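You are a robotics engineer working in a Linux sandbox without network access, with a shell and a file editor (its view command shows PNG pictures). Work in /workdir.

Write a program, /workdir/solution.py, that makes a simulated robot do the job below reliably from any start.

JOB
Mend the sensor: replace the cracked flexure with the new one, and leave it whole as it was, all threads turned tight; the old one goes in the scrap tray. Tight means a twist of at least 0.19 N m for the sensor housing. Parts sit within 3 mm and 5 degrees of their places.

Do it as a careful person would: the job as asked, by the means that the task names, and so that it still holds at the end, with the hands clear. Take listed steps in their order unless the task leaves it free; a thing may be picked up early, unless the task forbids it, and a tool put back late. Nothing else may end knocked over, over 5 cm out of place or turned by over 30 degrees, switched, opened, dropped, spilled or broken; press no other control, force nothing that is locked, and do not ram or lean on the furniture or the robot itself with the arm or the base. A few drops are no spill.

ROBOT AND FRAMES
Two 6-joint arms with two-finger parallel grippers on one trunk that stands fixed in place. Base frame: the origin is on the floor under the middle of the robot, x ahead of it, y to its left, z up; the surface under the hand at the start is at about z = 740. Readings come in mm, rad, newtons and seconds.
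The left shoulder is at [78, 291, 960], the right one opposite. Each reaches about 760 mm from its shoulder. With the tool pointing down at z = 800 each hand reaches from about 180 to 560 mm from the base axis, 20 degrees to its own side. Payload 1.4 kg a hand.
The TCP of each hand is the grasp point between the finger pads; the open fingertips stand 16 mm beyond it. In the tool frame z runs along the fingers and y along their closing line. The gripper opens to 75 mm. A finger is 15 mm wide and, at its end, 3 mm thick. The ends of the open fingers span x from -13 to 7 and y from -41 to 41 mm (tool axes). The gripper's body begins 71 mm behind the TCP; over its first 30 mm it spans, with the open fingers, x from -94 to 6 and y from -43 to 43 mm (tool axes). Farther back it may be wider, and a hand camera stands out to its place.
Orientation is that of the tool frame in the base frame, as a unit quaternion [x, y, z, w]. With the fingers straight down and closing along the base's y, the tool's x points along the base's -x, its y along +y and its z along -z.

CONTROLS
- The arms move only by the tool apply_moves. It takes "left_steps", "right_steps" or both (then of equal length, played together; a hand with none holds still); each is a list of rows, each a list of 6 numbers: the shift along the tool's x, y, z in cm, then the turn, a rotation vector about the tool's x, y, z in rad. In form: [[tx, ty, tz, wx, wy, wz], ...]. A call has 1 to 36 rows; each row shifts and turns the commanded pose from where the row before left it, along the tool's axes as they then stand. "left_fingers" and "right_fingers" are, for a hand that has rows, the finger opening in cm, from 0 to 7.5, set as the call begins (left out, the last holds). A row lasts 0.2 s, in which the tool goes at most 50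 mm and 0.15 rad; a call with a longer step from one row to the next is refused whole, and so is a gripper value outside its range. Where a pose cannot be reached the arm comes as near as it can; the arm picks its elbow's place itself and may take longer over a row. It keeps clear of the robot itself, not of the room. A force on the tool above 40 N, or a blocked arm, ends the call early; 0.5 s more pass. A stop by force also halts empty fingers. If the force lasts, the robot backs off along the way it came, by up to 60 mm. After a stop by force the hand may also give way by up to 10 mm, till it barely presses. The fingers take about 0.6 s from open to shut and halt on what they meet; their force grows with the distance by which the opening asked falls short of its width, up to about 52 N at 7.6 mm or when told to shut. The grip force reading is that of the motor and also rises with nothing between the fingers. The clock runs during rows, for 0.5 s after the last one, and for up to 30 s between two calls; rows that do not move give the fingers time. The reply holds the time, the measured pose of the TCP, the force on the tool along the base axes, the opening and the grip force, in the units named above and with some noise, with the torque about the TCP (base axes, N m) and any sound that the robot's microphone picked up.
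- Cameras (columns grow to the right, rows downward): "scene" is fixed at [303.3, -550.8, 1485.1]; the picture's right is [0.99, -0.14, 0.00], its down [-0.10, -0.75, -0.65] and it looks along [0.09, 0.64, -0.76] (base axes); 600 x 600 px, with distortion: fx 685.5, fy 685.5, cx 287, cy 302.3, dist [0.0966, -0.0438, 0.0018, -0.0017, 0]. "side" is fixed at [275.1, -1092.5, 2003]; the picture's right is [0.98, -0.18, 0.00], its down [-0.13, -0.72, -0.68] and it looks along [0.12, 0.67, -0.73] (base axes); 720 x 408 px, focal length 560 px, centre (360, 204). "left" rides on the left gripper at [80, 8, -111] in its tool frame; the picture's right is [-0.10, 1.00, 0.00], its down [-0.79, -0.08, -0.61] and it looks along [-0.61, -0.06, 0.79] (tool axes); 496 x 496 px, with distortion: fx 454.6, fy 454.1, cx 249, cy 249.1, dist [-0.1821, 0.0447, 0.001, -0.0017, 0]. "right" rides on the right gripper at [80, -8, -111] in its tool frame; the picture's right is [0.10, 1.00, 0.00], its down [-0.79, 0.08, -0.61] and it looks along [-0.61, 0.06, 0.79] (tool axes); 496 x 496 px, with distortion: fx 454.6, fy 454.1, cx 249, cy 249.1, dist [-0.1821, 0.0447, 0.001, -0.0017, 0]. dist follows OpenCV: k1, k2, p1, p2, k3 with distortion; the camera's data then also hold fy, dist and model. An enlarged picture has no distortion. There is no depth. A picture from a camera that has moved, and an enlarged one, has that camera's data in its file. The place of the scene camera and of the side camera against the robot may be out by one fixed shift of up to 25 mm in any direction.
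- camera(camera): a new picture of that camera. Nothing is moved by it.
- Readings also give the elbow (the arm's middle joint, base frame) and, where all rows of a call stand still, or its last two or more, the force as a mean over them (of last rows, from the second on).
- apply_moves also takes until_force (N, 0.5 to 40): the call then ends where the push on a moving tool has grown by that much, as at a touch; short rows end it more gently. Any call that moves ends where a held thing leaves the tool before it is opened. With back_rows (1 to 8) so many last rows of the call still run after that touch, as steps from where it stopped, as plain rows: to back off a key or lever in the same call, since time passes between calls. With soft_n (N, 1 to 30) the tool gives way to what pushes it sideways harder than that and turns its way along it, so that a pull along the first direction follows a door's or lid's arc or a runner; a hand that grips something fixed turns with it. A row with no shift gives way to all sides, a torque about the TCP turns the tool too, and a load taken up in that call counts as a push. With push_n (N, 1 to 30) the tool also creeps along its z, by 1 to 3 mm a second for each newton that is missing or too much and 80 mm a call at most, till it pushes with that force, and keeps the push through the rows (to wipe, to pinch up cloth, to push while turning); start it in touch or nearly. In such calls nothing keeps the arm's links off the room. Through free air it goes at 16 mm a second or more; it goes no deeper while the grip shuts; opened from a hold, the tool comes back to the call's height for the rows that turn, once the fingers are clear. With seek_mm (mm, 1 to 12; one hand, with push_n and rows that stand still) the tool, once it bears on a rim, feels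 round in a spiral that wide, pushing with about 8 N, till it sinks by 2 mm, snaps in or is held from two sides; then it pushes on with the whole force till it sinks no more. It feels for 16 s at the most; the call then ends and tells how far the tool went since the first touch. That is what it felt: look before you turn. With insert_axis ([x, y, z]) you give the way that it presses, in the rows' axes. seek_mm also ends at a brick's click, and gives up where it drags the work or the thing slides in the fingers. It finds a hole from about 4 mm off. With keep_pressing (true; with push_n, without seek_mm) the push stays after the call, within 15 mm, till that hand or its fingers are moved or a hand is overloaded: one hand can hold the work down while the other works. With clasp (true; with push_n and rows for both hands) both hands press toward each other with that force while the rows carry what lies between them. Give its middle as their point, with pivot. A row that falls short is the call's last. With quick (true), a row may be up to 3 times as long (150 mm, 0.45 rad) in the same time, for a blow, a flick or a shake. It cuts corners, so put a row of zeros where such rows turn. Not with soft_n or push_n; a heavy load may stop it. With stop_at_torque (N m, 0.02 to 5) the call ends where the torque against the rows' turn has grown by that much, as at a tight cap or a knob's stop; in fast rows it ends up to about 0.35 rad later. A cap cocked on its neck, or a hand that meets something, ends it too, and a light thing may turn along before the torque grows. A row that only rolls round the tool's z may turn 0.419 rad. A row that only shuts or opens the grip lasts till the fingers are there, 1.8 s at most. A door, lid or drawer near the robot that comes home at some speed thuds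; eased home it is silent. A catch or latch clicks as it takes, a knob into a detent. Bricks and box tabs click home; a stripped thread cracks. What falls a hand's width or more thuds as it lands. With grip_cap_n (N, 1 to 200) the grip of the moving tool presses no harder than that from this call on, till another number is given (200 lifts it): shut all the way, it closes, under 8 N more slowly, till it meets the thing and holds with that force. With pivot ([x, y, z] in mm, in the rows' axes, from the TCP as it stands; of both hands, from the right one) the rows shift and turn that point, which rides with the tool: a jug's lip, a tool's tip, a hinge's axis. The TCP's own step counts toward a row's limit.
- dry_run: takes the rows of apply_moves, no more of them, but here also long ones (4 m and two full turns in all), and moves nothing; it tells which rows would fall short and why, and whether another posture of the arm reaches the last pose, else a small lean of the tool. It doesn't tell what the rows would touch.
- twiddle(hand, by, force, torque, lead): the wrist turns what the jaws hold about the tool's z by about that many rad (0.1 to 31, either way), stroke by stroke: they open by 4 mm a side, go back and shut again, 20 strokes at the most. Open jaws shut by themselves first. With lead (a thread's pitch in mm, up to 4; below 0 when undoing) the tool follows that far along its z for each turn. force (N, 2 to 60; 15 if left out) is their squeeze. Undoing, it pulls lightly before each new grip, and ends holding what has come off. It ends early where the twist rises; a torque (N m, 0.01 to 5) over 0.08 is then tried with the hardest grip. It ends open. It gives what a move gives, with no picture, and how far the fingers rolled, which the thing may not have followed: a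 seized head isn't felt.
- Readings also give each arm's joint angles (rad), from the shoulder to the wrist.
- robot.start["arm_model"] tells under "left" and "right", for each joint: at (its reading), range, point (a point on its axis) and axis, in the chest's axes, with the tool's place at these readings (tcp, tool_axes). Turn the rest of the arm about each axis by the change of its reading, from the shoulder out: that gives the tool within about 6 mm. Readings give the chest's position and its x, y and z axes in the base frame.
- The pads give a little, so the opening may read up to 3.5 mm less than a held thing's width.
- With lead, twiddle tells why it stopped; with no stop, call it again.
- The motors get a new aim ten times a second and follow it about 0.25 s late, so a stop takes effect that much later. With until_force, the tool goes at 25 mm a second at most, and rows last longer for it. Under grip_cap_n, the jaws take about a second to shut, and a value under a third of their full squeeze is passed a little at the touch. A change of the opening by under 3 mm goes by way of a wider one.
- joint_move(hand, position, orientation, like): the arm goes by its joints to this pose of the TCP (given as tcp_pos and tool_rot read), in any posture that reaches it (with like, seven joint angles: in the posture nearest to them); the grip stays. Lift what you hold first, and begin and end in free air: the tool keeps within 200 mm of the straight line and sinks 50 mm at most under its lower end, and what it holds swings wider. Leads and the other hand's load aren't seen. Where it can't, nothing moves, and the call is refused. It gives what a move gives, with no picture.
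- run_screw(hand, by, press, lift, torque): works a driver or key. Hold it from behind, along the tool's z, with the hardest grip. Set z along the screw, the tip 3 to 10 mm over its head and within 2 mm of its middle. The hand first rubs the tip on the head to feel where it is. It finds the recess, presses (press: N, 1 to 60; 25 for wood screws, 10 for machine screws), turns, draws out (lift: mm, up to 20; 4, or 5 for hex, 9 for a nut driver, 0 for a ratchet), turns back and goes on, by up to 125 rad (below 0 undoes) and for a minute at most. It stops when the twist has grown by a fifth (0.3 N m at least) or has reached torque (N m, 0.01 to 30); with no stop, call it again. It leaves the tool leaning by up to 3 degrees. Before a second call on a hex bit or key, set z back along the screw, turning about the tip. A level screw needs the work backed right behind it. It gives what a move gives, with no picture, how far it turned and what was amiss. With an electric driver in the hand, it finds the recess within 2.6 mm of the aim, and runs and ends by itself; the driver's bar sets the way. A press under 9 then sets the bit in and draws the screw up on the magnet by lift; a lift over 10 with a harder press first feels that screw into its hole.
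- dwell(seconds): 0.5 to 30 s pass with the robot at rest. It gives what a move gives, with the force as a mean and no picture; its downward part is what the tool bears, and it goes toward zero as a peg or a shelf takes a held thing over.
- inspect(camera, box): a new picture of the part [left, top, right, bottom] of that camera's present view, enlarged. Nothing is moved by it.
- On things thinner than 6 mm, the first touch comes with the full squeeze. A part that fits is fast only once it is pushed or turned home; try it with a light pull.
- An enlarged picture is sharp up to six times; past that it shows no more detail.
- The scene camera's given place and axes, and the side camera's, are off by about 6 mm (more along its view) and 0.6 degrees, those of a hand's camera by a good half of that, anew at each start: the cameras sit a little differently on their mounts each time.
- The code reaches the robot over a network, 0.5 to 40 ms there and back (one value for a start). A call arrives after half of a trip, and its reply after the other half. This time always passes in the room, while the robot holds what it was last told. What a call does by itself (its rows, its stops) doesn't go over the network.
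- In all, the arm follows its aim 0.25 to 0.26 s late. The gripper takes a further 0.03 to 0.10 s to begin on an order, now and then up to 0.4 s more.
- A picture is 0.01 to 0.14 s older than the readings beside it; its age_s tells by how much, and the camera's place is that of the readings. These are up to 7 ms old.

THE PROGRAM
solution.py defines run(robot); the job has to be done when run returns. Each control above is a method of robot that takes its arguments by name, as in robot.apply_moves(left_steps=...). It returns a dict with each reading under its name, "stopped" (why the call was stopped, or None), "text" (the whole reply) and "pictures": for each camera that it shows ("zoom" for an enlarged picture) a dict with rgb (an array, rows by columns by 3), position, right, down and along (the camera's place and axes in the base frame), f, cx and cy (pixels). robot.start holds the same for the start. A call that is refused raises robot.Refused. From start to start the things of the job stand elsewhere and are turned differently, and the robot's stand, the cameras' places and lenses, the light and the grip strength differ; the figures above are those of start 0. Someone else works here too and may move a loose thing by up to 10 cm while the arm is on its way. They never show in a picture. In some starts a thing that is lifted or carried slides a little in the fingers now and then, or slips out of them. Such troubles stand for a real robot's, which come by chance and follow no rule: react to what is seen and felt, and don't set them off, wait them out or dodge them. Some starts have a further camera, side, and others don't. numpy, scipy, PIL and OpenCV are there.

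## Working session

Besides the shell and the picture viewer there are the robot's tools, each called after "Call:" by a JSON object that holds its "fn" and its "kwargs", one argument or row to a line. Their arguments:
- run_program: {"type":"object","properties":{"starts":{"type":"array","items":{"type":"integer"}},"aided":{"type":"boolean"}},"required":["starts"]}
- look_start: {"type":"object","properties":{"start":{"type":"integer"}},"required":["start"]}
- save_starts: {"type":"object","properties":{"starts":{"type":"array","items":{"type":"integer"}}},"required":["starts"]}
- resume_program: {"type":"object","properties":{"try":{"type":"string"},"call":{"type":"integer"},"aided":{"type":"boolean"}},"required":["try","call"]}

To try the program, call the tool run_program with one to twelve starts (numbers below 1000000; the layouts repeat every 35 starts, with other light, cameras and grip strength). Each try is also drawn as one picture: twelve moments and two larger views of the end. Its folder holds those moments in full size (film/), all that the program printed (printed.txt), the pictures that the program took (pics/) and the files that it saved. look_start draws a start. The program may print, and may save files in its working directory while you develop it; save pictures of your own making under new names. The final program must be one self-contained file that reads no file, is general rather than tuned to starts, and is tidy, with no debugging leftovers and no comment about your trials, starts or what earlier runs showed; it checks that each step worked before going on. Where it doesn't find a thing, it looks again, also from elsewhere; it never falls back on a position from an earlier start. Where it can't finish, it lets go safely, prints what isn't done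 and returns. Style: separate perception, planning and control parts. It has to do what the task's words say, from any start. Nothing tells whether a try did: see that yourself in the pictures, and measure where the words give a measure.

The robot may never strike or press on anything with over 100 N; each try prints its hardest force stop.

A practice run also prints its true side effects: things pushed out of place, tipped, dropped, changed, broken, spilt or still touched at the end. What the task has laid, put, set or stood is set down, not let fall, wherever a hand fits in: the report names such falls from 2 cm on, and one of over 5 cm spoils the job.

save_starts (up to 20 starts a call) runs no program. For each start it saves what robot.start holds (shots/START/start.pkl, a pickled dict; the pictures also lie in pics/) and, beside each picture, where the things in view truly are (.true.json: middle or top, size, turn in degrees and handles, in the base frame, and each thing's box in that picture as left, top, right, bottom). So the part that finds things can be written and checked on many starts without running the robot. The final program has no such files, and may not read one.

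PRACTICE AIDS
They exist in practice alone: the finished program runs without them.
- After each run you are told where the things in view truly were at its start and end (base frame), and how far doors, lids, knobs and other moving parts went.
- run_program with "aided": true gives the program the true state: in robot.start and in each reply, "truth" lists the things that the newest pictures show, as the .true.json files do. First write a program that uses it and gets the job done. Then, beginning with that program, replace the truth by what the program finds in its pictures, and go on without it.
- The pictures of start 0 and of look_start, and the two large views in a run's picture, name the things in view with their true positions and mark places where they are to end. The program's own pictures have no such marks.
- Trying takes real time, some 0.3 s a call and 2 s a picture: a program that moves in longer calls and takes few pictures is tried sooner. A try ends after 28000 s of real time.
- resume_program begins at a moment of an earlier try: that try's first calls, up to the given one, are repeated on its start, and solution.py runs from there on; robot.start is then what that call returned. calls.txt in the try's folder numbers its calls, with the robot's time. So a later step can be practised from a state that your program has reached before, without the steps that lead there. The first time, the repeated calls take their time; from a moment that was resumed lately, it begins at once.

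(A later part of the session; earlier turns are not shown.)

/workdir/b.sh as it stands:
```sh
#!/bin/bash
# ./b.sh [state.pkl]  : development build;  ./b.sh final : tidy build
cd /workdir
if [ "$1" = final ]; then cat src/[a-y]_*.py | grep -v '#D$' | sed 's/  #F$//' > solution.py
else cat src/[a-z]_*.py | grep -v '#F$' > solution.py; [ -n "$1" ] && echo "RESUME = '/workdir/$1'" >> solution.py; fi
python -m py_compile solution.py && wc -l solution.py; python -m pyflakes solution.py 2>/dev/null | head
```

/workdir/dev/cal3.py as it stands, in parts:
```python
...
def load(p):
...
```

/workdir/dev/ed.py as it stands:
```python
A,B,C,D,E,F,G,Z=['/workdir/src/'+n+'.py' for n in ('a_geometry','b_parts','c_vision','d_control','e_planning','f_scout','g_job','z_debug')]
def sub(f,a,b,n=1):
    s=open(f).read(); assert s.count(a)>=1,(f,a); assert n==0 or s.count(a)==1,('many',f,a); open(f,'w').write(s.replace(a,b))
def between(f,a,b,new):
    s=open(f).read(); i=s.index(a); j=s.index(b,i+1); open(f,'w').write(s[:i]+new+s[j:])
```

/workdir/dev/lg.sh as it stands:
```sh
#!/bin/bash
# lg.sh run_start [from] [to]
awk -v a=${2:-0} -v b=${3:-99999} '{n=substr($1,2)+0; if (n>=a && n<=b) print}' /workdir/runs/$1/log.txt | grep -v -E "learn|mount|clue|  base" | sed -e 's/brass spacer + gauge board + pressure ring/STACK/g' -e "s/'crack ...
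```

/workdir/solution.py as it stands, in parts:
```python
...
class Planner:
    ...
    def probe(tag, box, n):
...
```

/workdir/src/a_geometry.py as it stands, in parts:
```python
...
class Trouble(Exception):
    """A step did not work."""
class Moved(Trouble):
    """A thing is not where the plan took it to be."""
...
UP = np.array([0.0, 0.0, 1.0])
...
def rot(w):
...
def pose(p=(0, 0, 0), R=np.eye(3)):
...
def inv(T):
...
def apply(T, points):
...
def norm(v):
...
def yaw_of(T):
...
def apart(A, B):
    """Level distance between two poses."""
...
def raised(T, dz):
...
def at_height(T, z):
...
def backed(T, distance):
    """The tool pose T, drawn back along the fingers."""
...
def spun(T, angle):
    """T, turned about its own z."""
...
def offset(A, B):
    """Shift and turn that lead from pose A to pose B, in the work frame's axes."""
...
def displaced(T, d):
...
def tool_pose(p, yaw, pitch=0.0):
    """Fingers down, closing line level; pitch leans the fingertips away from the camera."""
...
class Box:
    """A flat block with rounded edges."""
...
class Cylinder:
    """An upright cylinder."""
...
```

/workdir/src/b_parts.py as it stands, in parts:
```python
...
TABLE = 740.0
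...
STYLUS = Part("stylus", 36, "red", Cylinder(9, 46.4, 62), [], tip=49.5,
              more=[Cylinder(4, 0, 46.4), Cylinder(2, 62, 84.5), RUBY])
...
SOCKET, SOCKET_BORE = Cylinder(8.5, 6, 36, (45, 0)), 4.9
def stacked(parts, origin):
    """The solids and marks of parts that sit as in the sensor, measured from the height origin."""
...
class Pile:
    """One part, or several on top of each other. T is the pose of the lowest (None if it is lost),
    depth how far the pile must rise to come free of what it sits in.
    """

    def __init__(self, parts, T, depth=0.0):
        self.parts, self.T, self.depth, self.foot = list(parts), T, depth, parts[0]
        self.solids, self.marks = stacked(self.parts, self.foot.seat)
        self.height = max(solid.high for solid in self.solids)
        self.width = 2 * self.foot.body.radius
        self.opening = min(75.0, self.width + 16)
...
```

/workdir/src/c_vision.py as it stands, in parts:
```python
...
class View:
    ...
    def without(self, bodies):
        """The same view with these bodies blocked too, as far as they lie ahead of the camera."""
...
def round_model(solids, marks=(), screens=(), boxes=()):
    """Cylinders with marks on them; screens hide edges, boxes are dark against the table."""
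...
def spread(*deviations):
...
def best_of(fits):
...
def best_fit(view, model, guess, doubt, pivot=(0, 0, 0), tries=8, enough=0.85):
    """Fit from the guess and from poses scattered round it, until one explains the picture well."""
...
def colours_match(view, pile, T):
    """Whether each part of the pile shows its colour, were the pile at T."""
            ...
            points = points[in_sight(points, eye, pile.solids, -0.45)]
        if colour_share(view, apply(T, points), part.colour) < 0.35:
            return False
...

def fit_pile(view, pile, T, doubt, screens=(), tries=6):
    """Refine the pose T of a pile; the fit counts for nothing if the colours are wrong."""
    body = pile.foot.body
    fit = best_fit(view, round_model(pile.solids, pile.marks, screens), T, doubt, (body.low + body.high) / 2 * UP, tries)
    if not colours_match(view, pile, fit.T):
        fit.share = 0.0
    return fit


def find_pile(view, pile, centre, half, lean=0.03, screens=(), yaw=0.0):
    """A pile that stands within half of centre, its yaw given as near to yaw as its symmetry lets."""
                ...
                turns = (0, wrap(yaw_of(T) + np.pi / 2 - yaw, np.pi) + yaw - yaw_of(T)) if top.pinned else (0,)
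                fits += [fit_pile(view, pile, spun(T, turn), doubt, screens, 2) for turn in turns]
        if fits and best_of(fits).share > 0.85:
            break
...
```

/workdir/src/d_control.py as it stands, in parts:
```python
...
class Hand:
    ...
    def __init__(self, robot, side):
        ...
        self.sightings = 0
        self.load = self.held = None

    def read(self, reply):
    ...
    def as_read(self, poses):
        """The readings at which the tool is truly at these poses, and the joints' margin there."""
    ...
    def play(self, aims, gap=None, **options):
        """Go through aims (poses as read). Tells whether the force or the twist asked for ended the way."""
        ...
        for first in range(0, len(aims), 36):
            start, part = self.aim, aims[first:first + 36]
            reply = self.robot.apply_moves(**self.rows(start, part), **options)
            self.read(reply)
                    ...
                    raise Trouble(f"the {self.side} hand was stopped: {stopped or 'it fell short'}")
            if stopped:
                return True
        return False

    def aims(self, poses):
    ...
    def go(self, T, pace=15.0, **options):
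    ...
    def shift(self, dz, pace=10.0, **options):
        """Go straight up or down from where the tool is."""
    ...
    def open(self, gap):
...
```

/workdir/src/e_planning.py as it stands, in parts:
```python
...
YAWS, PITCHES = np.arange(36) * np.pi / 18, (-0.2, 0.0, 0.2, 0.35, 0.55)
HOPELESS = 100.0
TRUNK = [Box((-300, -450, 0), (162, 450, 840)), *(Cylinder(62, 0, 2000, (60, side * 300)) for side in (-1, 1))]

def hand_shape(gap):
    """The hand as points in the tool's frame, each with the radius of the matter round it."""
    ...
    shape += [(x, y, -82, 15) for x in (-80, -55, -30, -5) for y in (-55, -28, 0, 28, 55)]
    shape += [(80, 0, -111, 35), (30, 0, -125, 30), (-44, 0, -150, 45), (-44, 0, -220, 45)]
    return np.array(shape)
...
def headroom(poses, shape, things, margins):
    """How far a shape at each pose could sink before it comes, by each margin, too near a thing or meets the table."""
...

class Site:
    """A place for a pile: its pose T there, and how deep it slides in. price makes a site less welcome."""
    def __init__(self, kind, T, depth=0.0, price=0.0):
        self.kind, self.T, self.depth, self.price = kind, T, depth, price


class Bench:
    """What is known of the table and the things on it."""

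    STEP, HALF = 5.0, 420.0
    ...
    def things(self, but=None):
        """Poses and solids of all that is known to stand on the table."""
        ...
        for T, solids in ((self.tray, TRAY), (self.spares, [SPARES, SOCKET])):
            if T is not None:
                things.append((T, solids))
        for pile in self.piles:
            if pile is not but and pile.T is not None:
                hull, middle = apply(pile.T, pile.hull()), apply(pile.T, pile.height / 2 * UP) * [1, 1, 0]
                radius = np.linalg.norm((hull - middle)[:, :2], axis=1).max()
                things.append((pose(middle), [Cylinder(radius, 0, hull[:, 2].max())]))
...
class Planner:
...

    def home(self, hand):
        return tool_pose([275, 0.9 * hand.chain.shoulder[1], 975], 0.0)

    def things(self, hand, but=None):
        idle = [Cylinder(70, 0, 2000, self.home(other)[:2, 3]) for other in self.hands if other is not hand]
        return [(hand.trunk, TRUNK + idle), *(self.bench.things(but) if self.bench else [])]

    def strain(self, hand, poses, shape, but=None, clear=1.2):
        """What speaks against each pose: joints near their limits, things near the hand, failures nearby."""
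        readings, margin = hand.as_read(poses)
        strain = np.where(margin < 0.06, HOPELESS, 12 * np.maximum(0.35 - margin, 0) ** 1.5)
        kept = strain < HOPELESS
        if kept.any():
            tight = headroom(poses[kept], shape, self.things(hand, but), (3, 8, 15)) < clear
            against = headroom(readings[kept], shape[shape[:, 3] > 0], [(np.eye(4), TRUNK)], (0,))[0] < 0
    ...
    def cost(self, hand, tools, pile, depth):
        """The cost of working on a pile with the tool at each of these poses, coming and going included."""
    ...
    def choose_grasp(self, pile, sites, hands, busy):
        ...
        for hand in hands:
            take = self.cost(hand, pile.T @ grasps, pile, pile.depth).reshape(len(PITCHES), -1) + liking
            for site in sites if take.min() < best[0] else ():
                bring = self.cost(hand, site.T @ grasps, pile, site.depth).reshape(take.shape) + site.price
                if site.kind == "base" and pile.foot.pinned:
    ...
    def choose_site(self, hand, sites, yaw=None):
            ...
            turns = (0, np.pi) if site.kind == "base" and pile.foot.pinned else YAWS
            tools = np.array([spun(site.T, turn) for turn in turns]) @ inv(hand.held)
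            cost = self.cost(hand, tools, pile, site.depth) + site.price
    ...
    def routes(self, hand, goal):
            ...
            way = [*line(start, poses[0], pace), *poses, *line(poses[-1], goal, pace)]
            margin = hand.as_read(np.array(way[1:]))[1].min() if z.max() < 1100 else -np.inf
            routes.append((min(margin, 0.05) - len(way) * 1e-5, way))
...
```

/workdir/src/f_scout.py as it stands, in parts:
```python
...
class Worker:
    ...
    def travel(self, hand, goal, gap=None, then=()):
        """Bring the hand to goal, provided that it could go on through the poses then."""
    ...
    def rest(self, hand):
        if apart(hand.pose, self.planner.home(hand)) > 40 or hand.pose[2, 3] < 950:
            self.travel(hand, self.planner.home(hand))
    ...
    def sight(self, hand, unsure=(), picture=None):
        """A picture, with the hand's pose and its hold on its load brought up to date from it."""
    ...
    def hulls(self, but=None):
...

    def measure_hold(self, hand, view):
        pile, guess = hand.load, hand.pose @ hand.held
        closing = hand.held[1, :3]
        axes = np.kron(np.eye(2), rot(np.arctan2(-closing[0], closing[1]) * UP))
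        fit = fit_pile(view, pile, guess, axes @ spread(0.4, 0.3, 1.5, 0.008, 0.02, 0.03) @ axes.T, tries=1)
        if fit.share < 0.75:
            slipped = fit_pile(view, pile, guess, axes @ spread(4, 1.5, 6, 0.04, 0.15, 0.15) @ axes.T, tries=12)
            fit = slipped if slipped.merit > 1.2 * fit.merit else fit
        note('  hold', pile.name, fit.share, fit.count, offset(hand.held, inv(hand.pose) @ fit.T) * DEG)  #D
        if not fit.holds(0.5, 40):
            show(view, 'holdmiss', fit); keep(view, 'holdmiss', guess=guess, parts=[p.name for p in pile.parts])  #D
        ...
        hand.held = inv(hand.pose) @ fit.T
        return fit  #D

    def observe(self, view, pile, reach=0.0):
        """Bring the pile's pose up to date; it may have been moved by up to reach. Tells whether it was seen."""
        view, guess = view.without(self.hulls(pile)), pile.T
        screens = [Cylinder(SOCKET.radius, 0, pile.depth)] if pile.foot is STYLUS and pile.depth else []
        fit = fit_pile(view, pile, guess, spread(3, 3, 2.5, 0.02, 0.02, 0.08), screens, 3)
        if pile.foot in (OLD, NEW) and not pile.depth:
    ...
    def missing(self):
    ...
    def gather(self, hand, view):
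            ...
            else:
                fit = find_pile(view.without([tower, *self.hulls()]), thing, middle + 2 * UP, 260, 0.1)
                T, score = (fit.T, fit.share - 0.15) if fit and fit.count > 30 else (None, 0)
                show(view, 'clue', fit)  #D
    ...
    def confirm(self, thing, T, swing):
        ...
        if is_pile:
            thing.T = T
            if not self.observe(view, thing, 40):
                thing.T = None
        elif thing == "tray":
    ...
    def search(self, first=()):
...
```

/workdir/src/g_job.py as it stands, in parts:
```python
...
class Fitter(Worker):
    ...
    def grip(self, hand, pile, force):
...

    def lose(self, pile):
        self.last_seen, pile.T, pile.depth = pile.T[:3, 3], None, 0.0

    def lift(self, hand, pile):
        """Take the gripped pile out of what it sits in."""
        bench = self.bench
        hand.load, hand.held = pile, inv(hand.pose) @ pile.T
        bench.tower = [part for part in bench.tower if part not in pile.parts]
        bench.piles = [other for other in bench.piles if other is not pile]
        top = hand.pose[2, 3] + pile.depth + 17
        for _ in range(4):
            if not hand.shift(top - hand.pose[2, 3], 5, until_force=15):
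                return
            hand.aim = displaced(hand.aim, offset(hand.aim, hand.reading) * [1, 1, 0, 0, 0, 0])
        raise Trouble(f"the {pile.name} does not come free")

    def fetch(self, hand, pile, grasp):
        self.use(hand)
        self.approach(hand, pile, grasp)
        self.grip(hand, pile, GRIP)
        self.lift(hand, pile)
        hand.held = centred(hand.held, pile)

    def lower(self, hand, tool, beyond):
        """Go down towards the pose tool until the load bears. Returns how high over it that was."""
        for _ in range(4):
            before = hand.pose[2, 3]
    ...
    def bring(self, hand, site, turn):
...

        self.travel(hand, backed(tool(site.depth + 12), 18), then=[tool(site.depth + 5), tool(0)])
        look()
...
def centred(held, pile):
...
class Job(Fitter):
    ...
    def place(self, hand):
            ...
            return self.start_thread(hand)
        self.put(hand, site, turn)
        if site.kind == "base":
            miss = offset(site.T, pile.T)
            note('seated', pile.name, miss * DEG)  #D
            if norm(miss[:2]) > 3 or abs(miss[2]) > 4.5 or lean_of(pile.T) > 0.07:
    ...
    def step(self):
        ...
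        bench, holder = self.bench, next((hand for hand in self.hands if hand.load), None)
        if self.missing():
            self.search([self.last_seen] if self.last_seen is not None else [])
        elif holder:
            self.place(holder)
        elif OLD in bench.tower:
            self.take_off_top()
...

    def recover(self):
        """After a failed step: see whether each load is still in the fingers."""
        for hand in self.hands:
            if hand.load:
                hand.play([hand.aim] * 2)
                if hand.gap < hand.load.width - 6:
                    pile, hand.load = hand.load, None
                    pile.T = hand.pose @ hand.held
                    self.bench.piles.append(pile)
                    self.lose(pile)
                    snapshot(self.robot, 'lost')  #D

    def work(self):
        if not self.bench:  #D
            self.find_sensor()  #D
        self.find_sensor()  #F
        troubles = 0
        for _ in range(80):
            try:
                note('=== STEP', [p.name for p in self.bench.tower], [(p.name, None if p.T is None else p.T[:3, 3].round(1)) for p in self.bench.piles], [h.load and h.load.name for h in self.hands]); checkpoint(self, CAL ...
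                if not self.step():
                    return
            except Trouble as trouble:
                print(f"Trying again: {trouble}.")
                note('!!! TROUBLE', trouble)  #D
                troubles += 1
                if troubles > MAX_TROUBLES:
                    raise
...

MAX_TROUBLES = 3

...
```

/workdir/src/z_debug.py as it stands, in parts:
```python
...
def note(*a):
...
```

```bash
cd /workdir && cat > /tmp/p.py <<'E'
exec(open('/workdir/dev/lib.py').read())
import re
D=[d for k in range(3) for d in pickle.load(open(f'runs/020_start{k}/probe.pkl','rb'))]
def res(d):
    t=d[3]; m=re.search(r'fall short: row ([\d, ]+)\(row \d+: ([^;]*);',t)
    if not m: return 'ok'
    rows=[int(x) for x in m.group(1).split(',')]
    return (m.group(2) if d[2] in rows else 'path')
from collections import Counter
for tag in ('P0','P2','body'): print(tag,Counter(res(d) for d in D if d[0]==tag))
for d in D:
    if d[0]=='P2' and res(d)!='ok': print(d[1][:3,3].round(), np.degrees(yaw_of(d[1])).round(), round(np.arcsin(np.clip((rot(-yaw_of(d[1])*UP)@d[1][:3,2])[0],-1,1)),2), res(d))
B_=[d for d in D if d[0]=='body' and res(d)!='path']
T=np.array([d[1] for d in B_]); bad=np.array([res(d)!='ok' for d in B_])
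sh=hand_shape(75)
for front in (155,162,170,178,186):
  for top in (840,855,870,885,900):
    for r in (62,75):
      tr=[Box((-300,-450,0),(front,450,top)),*(Cylinder(r,0,2000,(60,s*300)) for s in (-1,1))]
      pr=headroom(T,sh,[(np.eye(4),tr)],(0,))[0]<0
      print(front,top,r,'missed',(bad&~pr).sum(),'false',(~bad&pr).sum(),end=' | ')
    print()
print(len(bad),bad.sum())
E
python /tmp/p.py
```

```text
P0 Counter({'ok': 69, 'the arm would meet the other arm': 22})
P2 Counter({'ok': 204, "the arm would meet the robot's body": 8, 'the arm would meet the other arm': 3, 'path': 1})
body Counter({'ok': 397, "the arm would meet the robot's body": 197, 'path': 6})
[295.  79. 796.] 22.0 0.51 the arm would meet the robot's body
[256. 117. 761.] 152.0 -0.24 path
[265. 152. 769.] -26.0 0.45 the arm would meet the robot's body
[276.  92. 808.] 128.0 -0.22 the arm would meet the robot's body
[257. 193. 779.] -16.0 0.56 the arm would meet the robot's body
[261. 215. 791.] 5.0 0.45 the arm would meet the robot's body
[281. 177. 941.] 87.0 0.42 the arm would meet the other arm
[280. 238. 893.] 76.0 0.51 the arm would meet the other arm
[250. 236. 925.] 79.0 0.57 the arm would meet the other arm
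[254. 128. 786.] 177.0 -0.17 the arm would meet the robot's body
[278.  94. 800.] 146.0 -0.17 the arm would meet the robot's body
[276. 179. 757.] 30.0 0.35 the arm would meet the robot's body
155 840 62 missed 52 false 24 | 155 840 75 missed 49 false 35 | 
155 855 62 missed 33 false 39 | 155 855 75 missed 33 false 49 | 
155 870 62 missed 12 false 64 | 155 870 75 missed 12 false 74 | 
155 885 62 missed 6 false 85 | 155 885 75 missed 6 false 94 | 
155 900 62 missed 6 false 102 | 155 900 75 missed 6 false 110 | 
162 840 62 missed 31 false 29 | 162 840 75 missed 30 false 40 | 
162 855 62 missed 13 false 50 | 162 855 75 missed 13 false 60 | 
162 870 62 missed 1 false 76 | 162 870 75 missed 1 false 86 | 
162 885 62 missed 0 false 106 | 162 885 75 missed 0 false 114 | 
162 900 62 missed 0 false 131 | 162 900 75 missed 0 false 139 | 
170 840 62 missed 22 false 38 | 170 840 75 missed 22 false 48 | 
170 855 62 missed 7 false 63 | 170 855 75 missed 7 false 72 | 
170 870 62 missed 0 false 100 | 170 870 75 missed 0 false 108 | 
170 885 62 missed 0 false 136 | 170 885 75 missed 0 false 143 | 
170 900 62 missed 0 false 160 | 170 900 75 missed 0 false 167 | 
178 840 62 missed 17 false 59 | 178 840 75 missed 17 false 69 | 
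178 855 62 missed 4 false 86 | 178 855 75 missed 4 false 95 | 
178 870 62 missed 0 false 128 | 178 870 75 missed 0 false 136 | 
178 885 62 missed 0 false 165 | 178 885 75 missed 0 false 172 | 
178 900 62 missed 0 false 193 | 178 900 75 missed 0 false 200 | 
186 840 62 missed 14 false 75 | 186 840 75 missed 14 false 83 | 
186 855 62 missed 4 false 101 | 186 855 75 missed 4 false 109 | 
186 870 62 missed 0 false 146 | 186 870 75 missed 0 false 153 | 
186 885 62 missed 0 false 192 | 186 885 75 missed 0 false 198 | 
186 900 62 missed 0 false 218 | 186 900 75 missed 0 false 224 | 
594 197
```

```bash
cd /workdir && cat >> /tmp/p.py <<'E'
print('----')
rng=np.random.default_rng(0)
def model(v):
    s=sh[:-4].tolist()+[(v[0],v[5],v[1],v[2]),(v[0],-v[5],v[1],v[2]),(v[6],0,v[7],v[8]),(30,0,-125,30),(-44,0,-150,45),(-44,0,-220,45)]
    tr=[Box((-300,-450,0),(v[3],450,v[4])),*(Cylinder(v[9],0,2000,(60,s_*300)) for s_ in (-1,1))]
    pr=headroom(T,np.array(s),[(np.eye(4),tr)],(0,))[0]<0
    return (bad&~pr).sum(),(~bad&pr).sum()
v=np.array([80,-111,35,162,855,0,90,-130,20,62.]); best=1e9
for i in range(2500):
    w=v+rng.normal(0,1,10)*3*(rng.random(10)<0.35); m=model(w); c=3*m[0]+m[1]
    if c<=best: best,v,mm=c,w,m
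print(v.round(),mm)
E
python /tmp/p.py | sed -n '/----/,$p'
```

```text
----
[  78. -128.   20.  160.  864.   -9.  105. -137.    5.   55.] (np.int64(2), np.int64(21))
```

```bash
cd /workdir && dev/lg.sh 019_start3 120 260 | grep -E "STEP|site|grasp " | cut -c1-200 | head -20; ls runs/019_start3/states | sort -n | head -20 | tr '\n' ' '
```

```text
[129 227s 344] at grasp [ 0.25 -0.62 -0.2   0.06 -0.11  0.16]
[131 232s 360] === STEP ['cracked flexure'] [('new flexure', ([263.4,  36.6, 738.2])), ('stylus', ([ 393.7, -119.9,  746.2])), ('housing', ([326. , 170.9, 740. ]))] ['STACK', None]
[131 232s 360] site STACK 100.00 None
[131 232s 360] site STACK 2.68 ('table', ([500.26, 131.95, 740.  ]), (0.3490658503988659))
[139 243s 396] === STEP ['cracked flexure'] [('new flexure', ([263.4,  36.6, 738.2])), ('stylus', ([ 393.7, -119.9,  746.2])), ('housing', ([326. , 170.9, 740. ])), ('STACK', ([497.5, 131.1, 740.7]))]
[139 243s 396] grasp cracked flexure 100.00 None
[139 243s 396] grasp cracked flexure 3.36 left
[149 257s 410] at grasp [ 1.93 -0.88  1.85  0.06  0.02 -0.15]
[151 263s 416] === STEP [] [('new flexure', ([263.4,  36.6, 738.2])), ('stylus', ([ 393.7, -119.9,  746.2])), ('housing', ([326. , 170.9, 740. ])), ('STACK', ([497.5, 131.1, 740.7]))] ['cracked flexur
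[151 263s 416] site cracked flexure 100.00 None
[151 263s 416] site cracked flexure 2.52 ('table', ([510.26,  31.95, 740.  ]), (0.0))
[159 272s 429] === STEP [] [('new flexure', ([263.4,  36.6, 738.2])), ('stylus', ([ 393.7, -119.9,  746.2])), ('housing', ([326. , 170.9, 740. ])), ('STACK', ([497.5, 131.1, 740.7])), ('cracked flexur
[159 272s 430] grasp cracked flexure 100.00 None
[159 272s 430] grasp cracked flexure 3.76 left
[169 284s 444] at grasp [-0.35  0.03 -0.9  -0.07  0.04  0.04]
[171 288s 449] === STEP [] [('new flexure', ([263.4,  36.6, 738.2])), ('stylus', ([ 393.7, -119.9,  746.2])), ('housing', ([326. , 170.9, 740. ])), ('STACK', ([497.5, 131.1, 740.7]))] ['cracked flexur
[171 288s 449] site cracked flexure 100.00 None
[171 288s 449] site cracked flexure 2.51 ('table', ([510.26,  31.95, 740.  ]), (0.0))
[179 296s 458] === STEP [] [('new flexure', ([263.4,  36.6, 738.2])), ('stylus', ([ 393.7, -119.9,  746.2])), ('housing', ([326. , 170.9, 740. ])), ('STACK', ([497.5, 131.1, 740.7])), ('cracked flexur
[179 296s 458] grasp cracked flexure 100.00 None
0.pkl 20.pkl 30.pkl 54.pkl 56.pkl 111.pkl 119.pkl 131.pkl 139.pkl 151.pkl 159.pkl 171.pkl 179.pkl 191.pkl 199.pkl 211.pkl 219.pkl 229.pkl 237.pkl 247.pkl 
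```

```bash
cd /workdir && cat > /tmp/p.py <<'E'
exec(open('/workdir/dev/lib.py').read())
job=restore(None,'runs/019_start3/states/151.pkl'); b=job.bench; h=job.hands[0]; pl=job.planner
print('tray',b.tray[:3,3],np.degrees(yaw_of(b.tray)),'base',b.base[:3,3], 'held',offset(np.eye(4),inv(h.held))*DEG)
site=b.site('tray'); tools=np.array([spun(site.T,t) for t in YAWS])@inv(h.held); sh=hand_shape(h.load.opening)
print('margin',h.as_read(tools)[1])
print(np.degrees(yaw_of(tools)))
for k,th in enumerate(pl.things(h,h.load)): print(k,th[0][:3,3],headroom(tools,sh,[th],(3,))[0][:12])
E
python /tmp/p.py
```

```text
tray [450.69 250.34 728.05] 10.338574343953203 base [385.26  46.95 740.  ] held [ -2.17  -0.01  21.39   0.06 168.69   0.06]
margin [ 1.14  1.13  1.11  1.09  1.06  0.89  0.71  0.54  0.36  0.18  0.   -0.18 -0.36 -0.53 -0.71 -0.89 -1.06 -0.93 -0.75 -0.57 -0.4  -0.22 -0.04  0.14  0.32  0.5   0.67  0.85  1.03  1.07  1.1   1.12  1.14
  1.15  1.15  1.15]
[  10.3   20.3   30.3   40.3   50.3   60.3   70.3   80.3   90.3  100.3  110.3  120.3  130.3  140.3  150.3  160.3  170.3 -179.7 -169.7 -159.7 -149.7 -139.7 -129.7 -119.7 -109.7  -99.7  -89.7  -79.7
  -69.7  -59.7  -49.7  -39.7  -29.7  -19.7   -9.7    0.3]
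0 [12.87  0.73  3.14] [-3.75 -3.75 -3.75 -3.75 -3.75 -3.75 -3.75 -3.75 -3.75 -3.75 -3.75 -3.75]
1 [385.26  46.95 740.  ] [-3.75 -3.75 -3.75 -3.75 -3.75 -3.75 -3.75 -3.75 -3.75 -3.75 -3.75 -3.75]
2 [450.69 250.34 728.05] [-3.75 -3.75 -3.75 -3.75 -3.75 -3.75 -3.75 -3.75 -3.75 -3.75 -3.75 -3.75]
3 [ 347.77 -120.75  742.29] [-3.75 -3.75 -3.75 -3.75 -3.75 -3.75 -3.75 -3.75 -3.75 -3.75 -3.75 -3.75]
4 [263.5   36.73   0.  ] [-3.75 -3.75 -3.75 -3.75 -3.75 -3.75 -3.75 -3.75 -3.75 -3.75 -3.75 -3.75]
5 [ 393.46 -119.72    0.  ] [-3.75 -3.75 -3.75 -3.75 -3.75 -3.75 -3.75 -3.75 -3.75 -3.75 -3.75 -3.75]
6 [326.04 170.76   0.  ] [-3.75 -3.75 -3.75 -3.75 -3.75 -3.75 -3.75 -3.75 -3.75 -3.75 -3.75 -3.75]
7 [497.59 131.08   0.  ] [-3.75 -3.75 -3.75 -3.75 -3.75 -3.75 -3.75 -3.75 -3.75 -3.75 -3.75 -3.75]
```

```bash
cd /workdir && cat > /tmp/e.py <<'EOF'
exec(open('/workdir/dev/ed.py').read())
# --- vision: colour only decides identity in a search
between(C,'def fit_pile(','def find_pile(','''def fit_pile(view, pile, T, doubt, screens=(), tries=6):
    """Refine the pose T of a pile."""
    middle = (pile.foot.body.low + pile.foot.body.high) / 2 * UP
    return best_fit(view, round_model(pile.solids, pile.marks, screens), T, doubt, middle, tries)


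''')
sub(C,'''                fits += [fit_pile(view, pile, spun(T, turn), doubt, screens, 2) for turn in turns]
''','''                found = [fit_pile(view, pile, spun(T, turn), doubt, screens, 2) for turn in turns]
                fits += [fit for fit in found if colours_match(view, pile, fit.T)]
''')
sub(C,'part.colour) < 0.35','part.colour) < 0.25')
# --- control: the grip is watched
sub(D,'''        self.load = self.held = None
''','''        self.load = self.held = None  # the pile in the fingers, and its pose in the tool's frame
''')
sub(D,'''            start, part = self.aim, aims[first:first + 36]
''','''            start, part, width = self.aim, aims[first:first + 36], self.gap
''')
sub(D,'''            if stopped:
                return True
        return False''','''            if self.load and abs(self.gap - width) > 2.0:
                raise Trouble(f"the {self.load.name} has slipped")
            if stopped:
                return True
        return False''')
# --- planning
sub(E,'''TRUNK = [Box((-300, -450, 0), (162, 450, 840)), *(Cylinder(62, 0, 2000, (60, side * 300)) for side in (-1, 1))]''',
'''TRUNK = [Box((-300, -450, 0), (164, 450, 868)), *(Cylinder(60, 0, 2000, (60, side * 300)) for side in (-1, 1))]''')
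sub(E,'''    shape += [(80, 0, -111, 35), (30, 0, -125, 30), (-44, 0, -150, 45), (-44, 0, -220, 45)]''',
'''    shape += [(80, -10, -126, 23), (80, 10, -126, 23), (103, 0, -137, 8)]
    shape += [(30, 0, -125, 30), (-44, 0, -150, 45), (-44, 0, -220, 45)]''')
between(E,'    def home(self, hand):','    def strain(','''    def home(self, hand):
        return tool_pose([330, hand.chain.shoulder[1], 1130], 0.0, 0.8)

    def things(self, hand, but=None):
        return [(hand.trunk, TRUNK), *(self.bench.things(but) if self.bench else [])]

''')
sub(E,'''        kept = strain < HOPELESS
        if kept.any():
            tight''','''        strain += np.maximum(-np.sign(hand.chain.shoulder[1]) * poses[:, 1, 3] - 110, 0) / 50
        kept = strain < HOPELESS
        if kept.any():
            tight''')
sub(E,'"""What speaks against each pose: joints near their limits, things near the hand, failures nearby."""','"""What speaks against each pose: joints near their limits, the other arm\'s side, things, past failures."""')
sub(E,'self.cost(hand, pile.T @ grasps,','self.cost(hand, grounded(pile.T) @ grasps,')
sub(E,'self.cost(hand, site.T @ grasps,','self.cost(hand, grounded(site.T) @ grasps,')
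sub(E,'tools = np.array([spun(site.T, turn) for turn in turns])','tools = np.array([spun(grounded(site.T), turn) for turn in turns])')
sub(E,'class Site:','''def grounded(T):
    """The pose T of a thing, raised to the table if it was measured below it."""
    return at_height(T, max(T[2, 3], TABLE))


class Site:''')
sub(E,'''            if T is not None:
                things.append((T, solids))
        for pile in self.piles:
            if pile is not but and pile.T is not None:
                hull, middle = apply(pile.T, pile.hull()), apply(pile.T, pile.height / 2 * UP) * [1, 1, 0]
''','''            if T is not None:
                things.append((grounded(T), solids))
        for pile in self.piles:
            for T in [site.T for site in pile.hints] if pile.T is None else [grounded(pile.T)] * (pile is not but):
                hull, middle = apply(T, pile.hull()), apply(T, pile.height / 2 * UP) * [1, 1, 0]
''')
sub(E,'if z.max() < 1100 else','if z.max() < 1200 else')
sub(B,'''    depth how far the pile must rise to come free of what it sits in.
''','''    depth how far the pile must rise to come free of what it sits in, hints the sites where it may be if lost.
''')
sub(B,'''        self.solids, self.marks = stacked(self.parts, self.foot.seat)
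''','''        self.solids, self.marks = stacked(self.parts, self.foot.seat)
        self.hints = []
''')
# --- scout
sub(F,'''        if apart(hand.pose, self.planner.home(hand)) > 40 or hand.pose[2, 3] < 950:''','''        if norm(offset(hand.pose, self.planner.home(hand))[:3]) > 60:''')
between(F,'    def measure_hold(','        note(\'  hold\'','''    def measure_hold(self, hand, view):
        pile, guess = hand.load, hand.pose @ hand.held
        closing = hand.held[1, :3]
        axes = np.kron(np.eye(2), rot(np.arctan2(-closing[0], closing[1]) * UP))
        fit = fit_pile(view, pile, guess, axes @ spread(0.4, 0.3, 1.5, 0.008, 0.02, 0.03) @ axes.T, tries=1)
        for slide in range(0, int(pile.height - pile.foot.tip), 8):
            if fit.share < 0.75:
                slid = fit_pile(view, pile, raised(guess, -slide), axes @ spread(4, 1.5, 6, 0.04, 0.15, 0.15) @ axes.T)
                fit = slid if slid.merit > 1.2 * fit.merit else fit
''')
sub(F,'''        return fit  #D
''','''        return fit  #D
''')
sub(F,'''                fit = find_pile(view.without([tower, *self.hulls()]), thing, middle + 2 * UP, 260, 0.1)
''','''                fits = [fit_pile(view, thing, site.T, spread(4, 4, 8, 0.1, 0.1, 0.1), screens_of(thing, site.depth))
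                        for site in thing.hints]
                fits.append(find_pile(view.without([tower, *self.hulls()]), thing, middle + 2 * UP, 260, 0.1))
                fit = best_of([fit for fit in fits if fit])
''')
sub(F,'''        view, guess = view.without(self.hulls(pile)), pile.T
        screens = [Cylinder(SOCKET.radius, 0, pile.depth)] if pile.foot is STYLUS and pile.depth else []
''','''        view, guess, screens = view.without(self.hulls(pile)), pile.T, screens_of(pile, pile.depth)
''')
sub(C,'def fit_pile(','''def screens_of(pile, depth):
    """What hides the foot of a pile that sits so deep in its place."""
    return [Cylinder(SOCKET.radius, 0, depth)] if pile.foot is STYLUS and depth else []


def fit_pile(''')
sub(F,'''            thing.T = T
''','''            thing.T = T
            thing.depth = max([site.mouth - T[2, 3] for site in thing.hints if apart(site.T, T) < 10] + [0])
''')
sub(E,'''        self.kind, self.T, self.depth, self.price = kind, T, depth, price
''','''        self.kind, self.T, self.depth, self.price = kind, T, depth, price

    @property
    def mouth(self):
        return self.T[2, 3] + self.depth
''')
# --- job
between(G,'    def lose(self, pile):','    def lower(','''    def lose(self, pile):
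        """Mark a pile as missing; of its hints, those near its last place stay."""
        pile.hints = [site for site in pile.hints if apart(site.T, pile.T) < 50]
        self.last_seen, pile.T, pile.depth = pile.T[:3, 3], None, 0.0

    def lift(self, hand, pile):
        """Take the gripped pile out of what it sits in."""
        bench = self.bench
        hand.load, hand.held, pile.hints = pile, centred(inv(hand.pose) @ pile.T, pile), [Site("origin", pile.T, pile.depth)]
        bench.tower = [part for part in bench.tower if part not in pile.parts]
        bench.piles = [other for other in bench.piles if other is not pile]
        top = hand.pose[2, 3] + pile.depth + 17
        for _ in range(4):
            if not hand.shift(top - hand.pose[2, 3], 5, until_force=15):
                self.sight(hand)
                return
            hand.aim = displaced(hand.aim, offset(hand.aim, hand.reading) * [1, 1, 0, 0, 0, 0])
        raise Trouble(f"the {pile.name} does not come free")

    def fetch(self, hand, pile, grasp):
        self.use(hand)
        self.approach(hand, pile, grasp)
        self.grip(hand, pile, GRIP)
        self.lift(hand, pile)

''')
sub(G,'''        self.travel(hand, backed(tool(site.depth + 12), 18), then''','''        pile.hints.append(Site(site.kind, spun(site.T, turn), site.depth))
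        self.travel(hand, backed(tool(site.depth + 12), 18), then''')
sub(G,'''        self.put(hand, site, turn)
        if site.kind == "base":''','''        self.put(hand, site, turn)
        if site.kind == "table" and self.sites_for(pile):
            raise Moved(f"the {pile.name} needs a fresh grip")
        if site.kind == "base":''')
sub(G,'''        if self.missing():
            self.search([self.last_seen] if self.last_seen is not None else [])
        elif holder:
            self.place(holder)
''','''        astray = [pile for pile in bench.piles if pile.T is not None and apart(pile.T, bench.base) < 60]
        if self.missing():
            self.search([self.last_seen] if self.last_seen is not None else [])
        elif holder:
            self.place(holder)
        elif astray:
            self.take(astray[0])
''')
between(G,'    def recover(self):','    def work(self):','''    def recover(self):
        """After a failed step: see whether each load is still in the fingers, and how."""
        for hand in self.hands:
            if hand.load:
                snapshot(self.robot, 'recover')  #D
                try:
                    hand.play([hand.aim] * 3)
                    if hand.gap > 3:
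                        self.sight(hand)
                        continue
                except Trouble:
                    pass
                self.let_go(hand)
                snapshot(self.robot, 'lost')  #D

    def let_go(self, hand):
        """Set down by feel whatever is in the fingers, where it is, and count the load as missing."""
        pile, hand.load = hand.load, None
        if hand.gap > 3:
            self.lower(hand, at_height(hand.pose, TABLE + 22), 0)
        pile.T = hand.pose @ hand.held
        self.bench.piles.append(pile)
        self.lose(pile)
        hand.open(pile.opening)
        hand.go(backed(hand.pose, 50))

''')
sub(G,'''        for hand in self.hands:
            try:
                self.rest(hand)
''','''        for hand in self.hands:
            try:
                if hand.load:
                    self.let_go(hand)
                self.rest(hand)
''')
sub(G,'MAX_TROUBLES = 3','MAX_TROUBLES = 6')
sub(G,'range(80)','range(45)')
EOF
python /tmp/e.py && ./b.sh
```

```text
1975 solution.py
```

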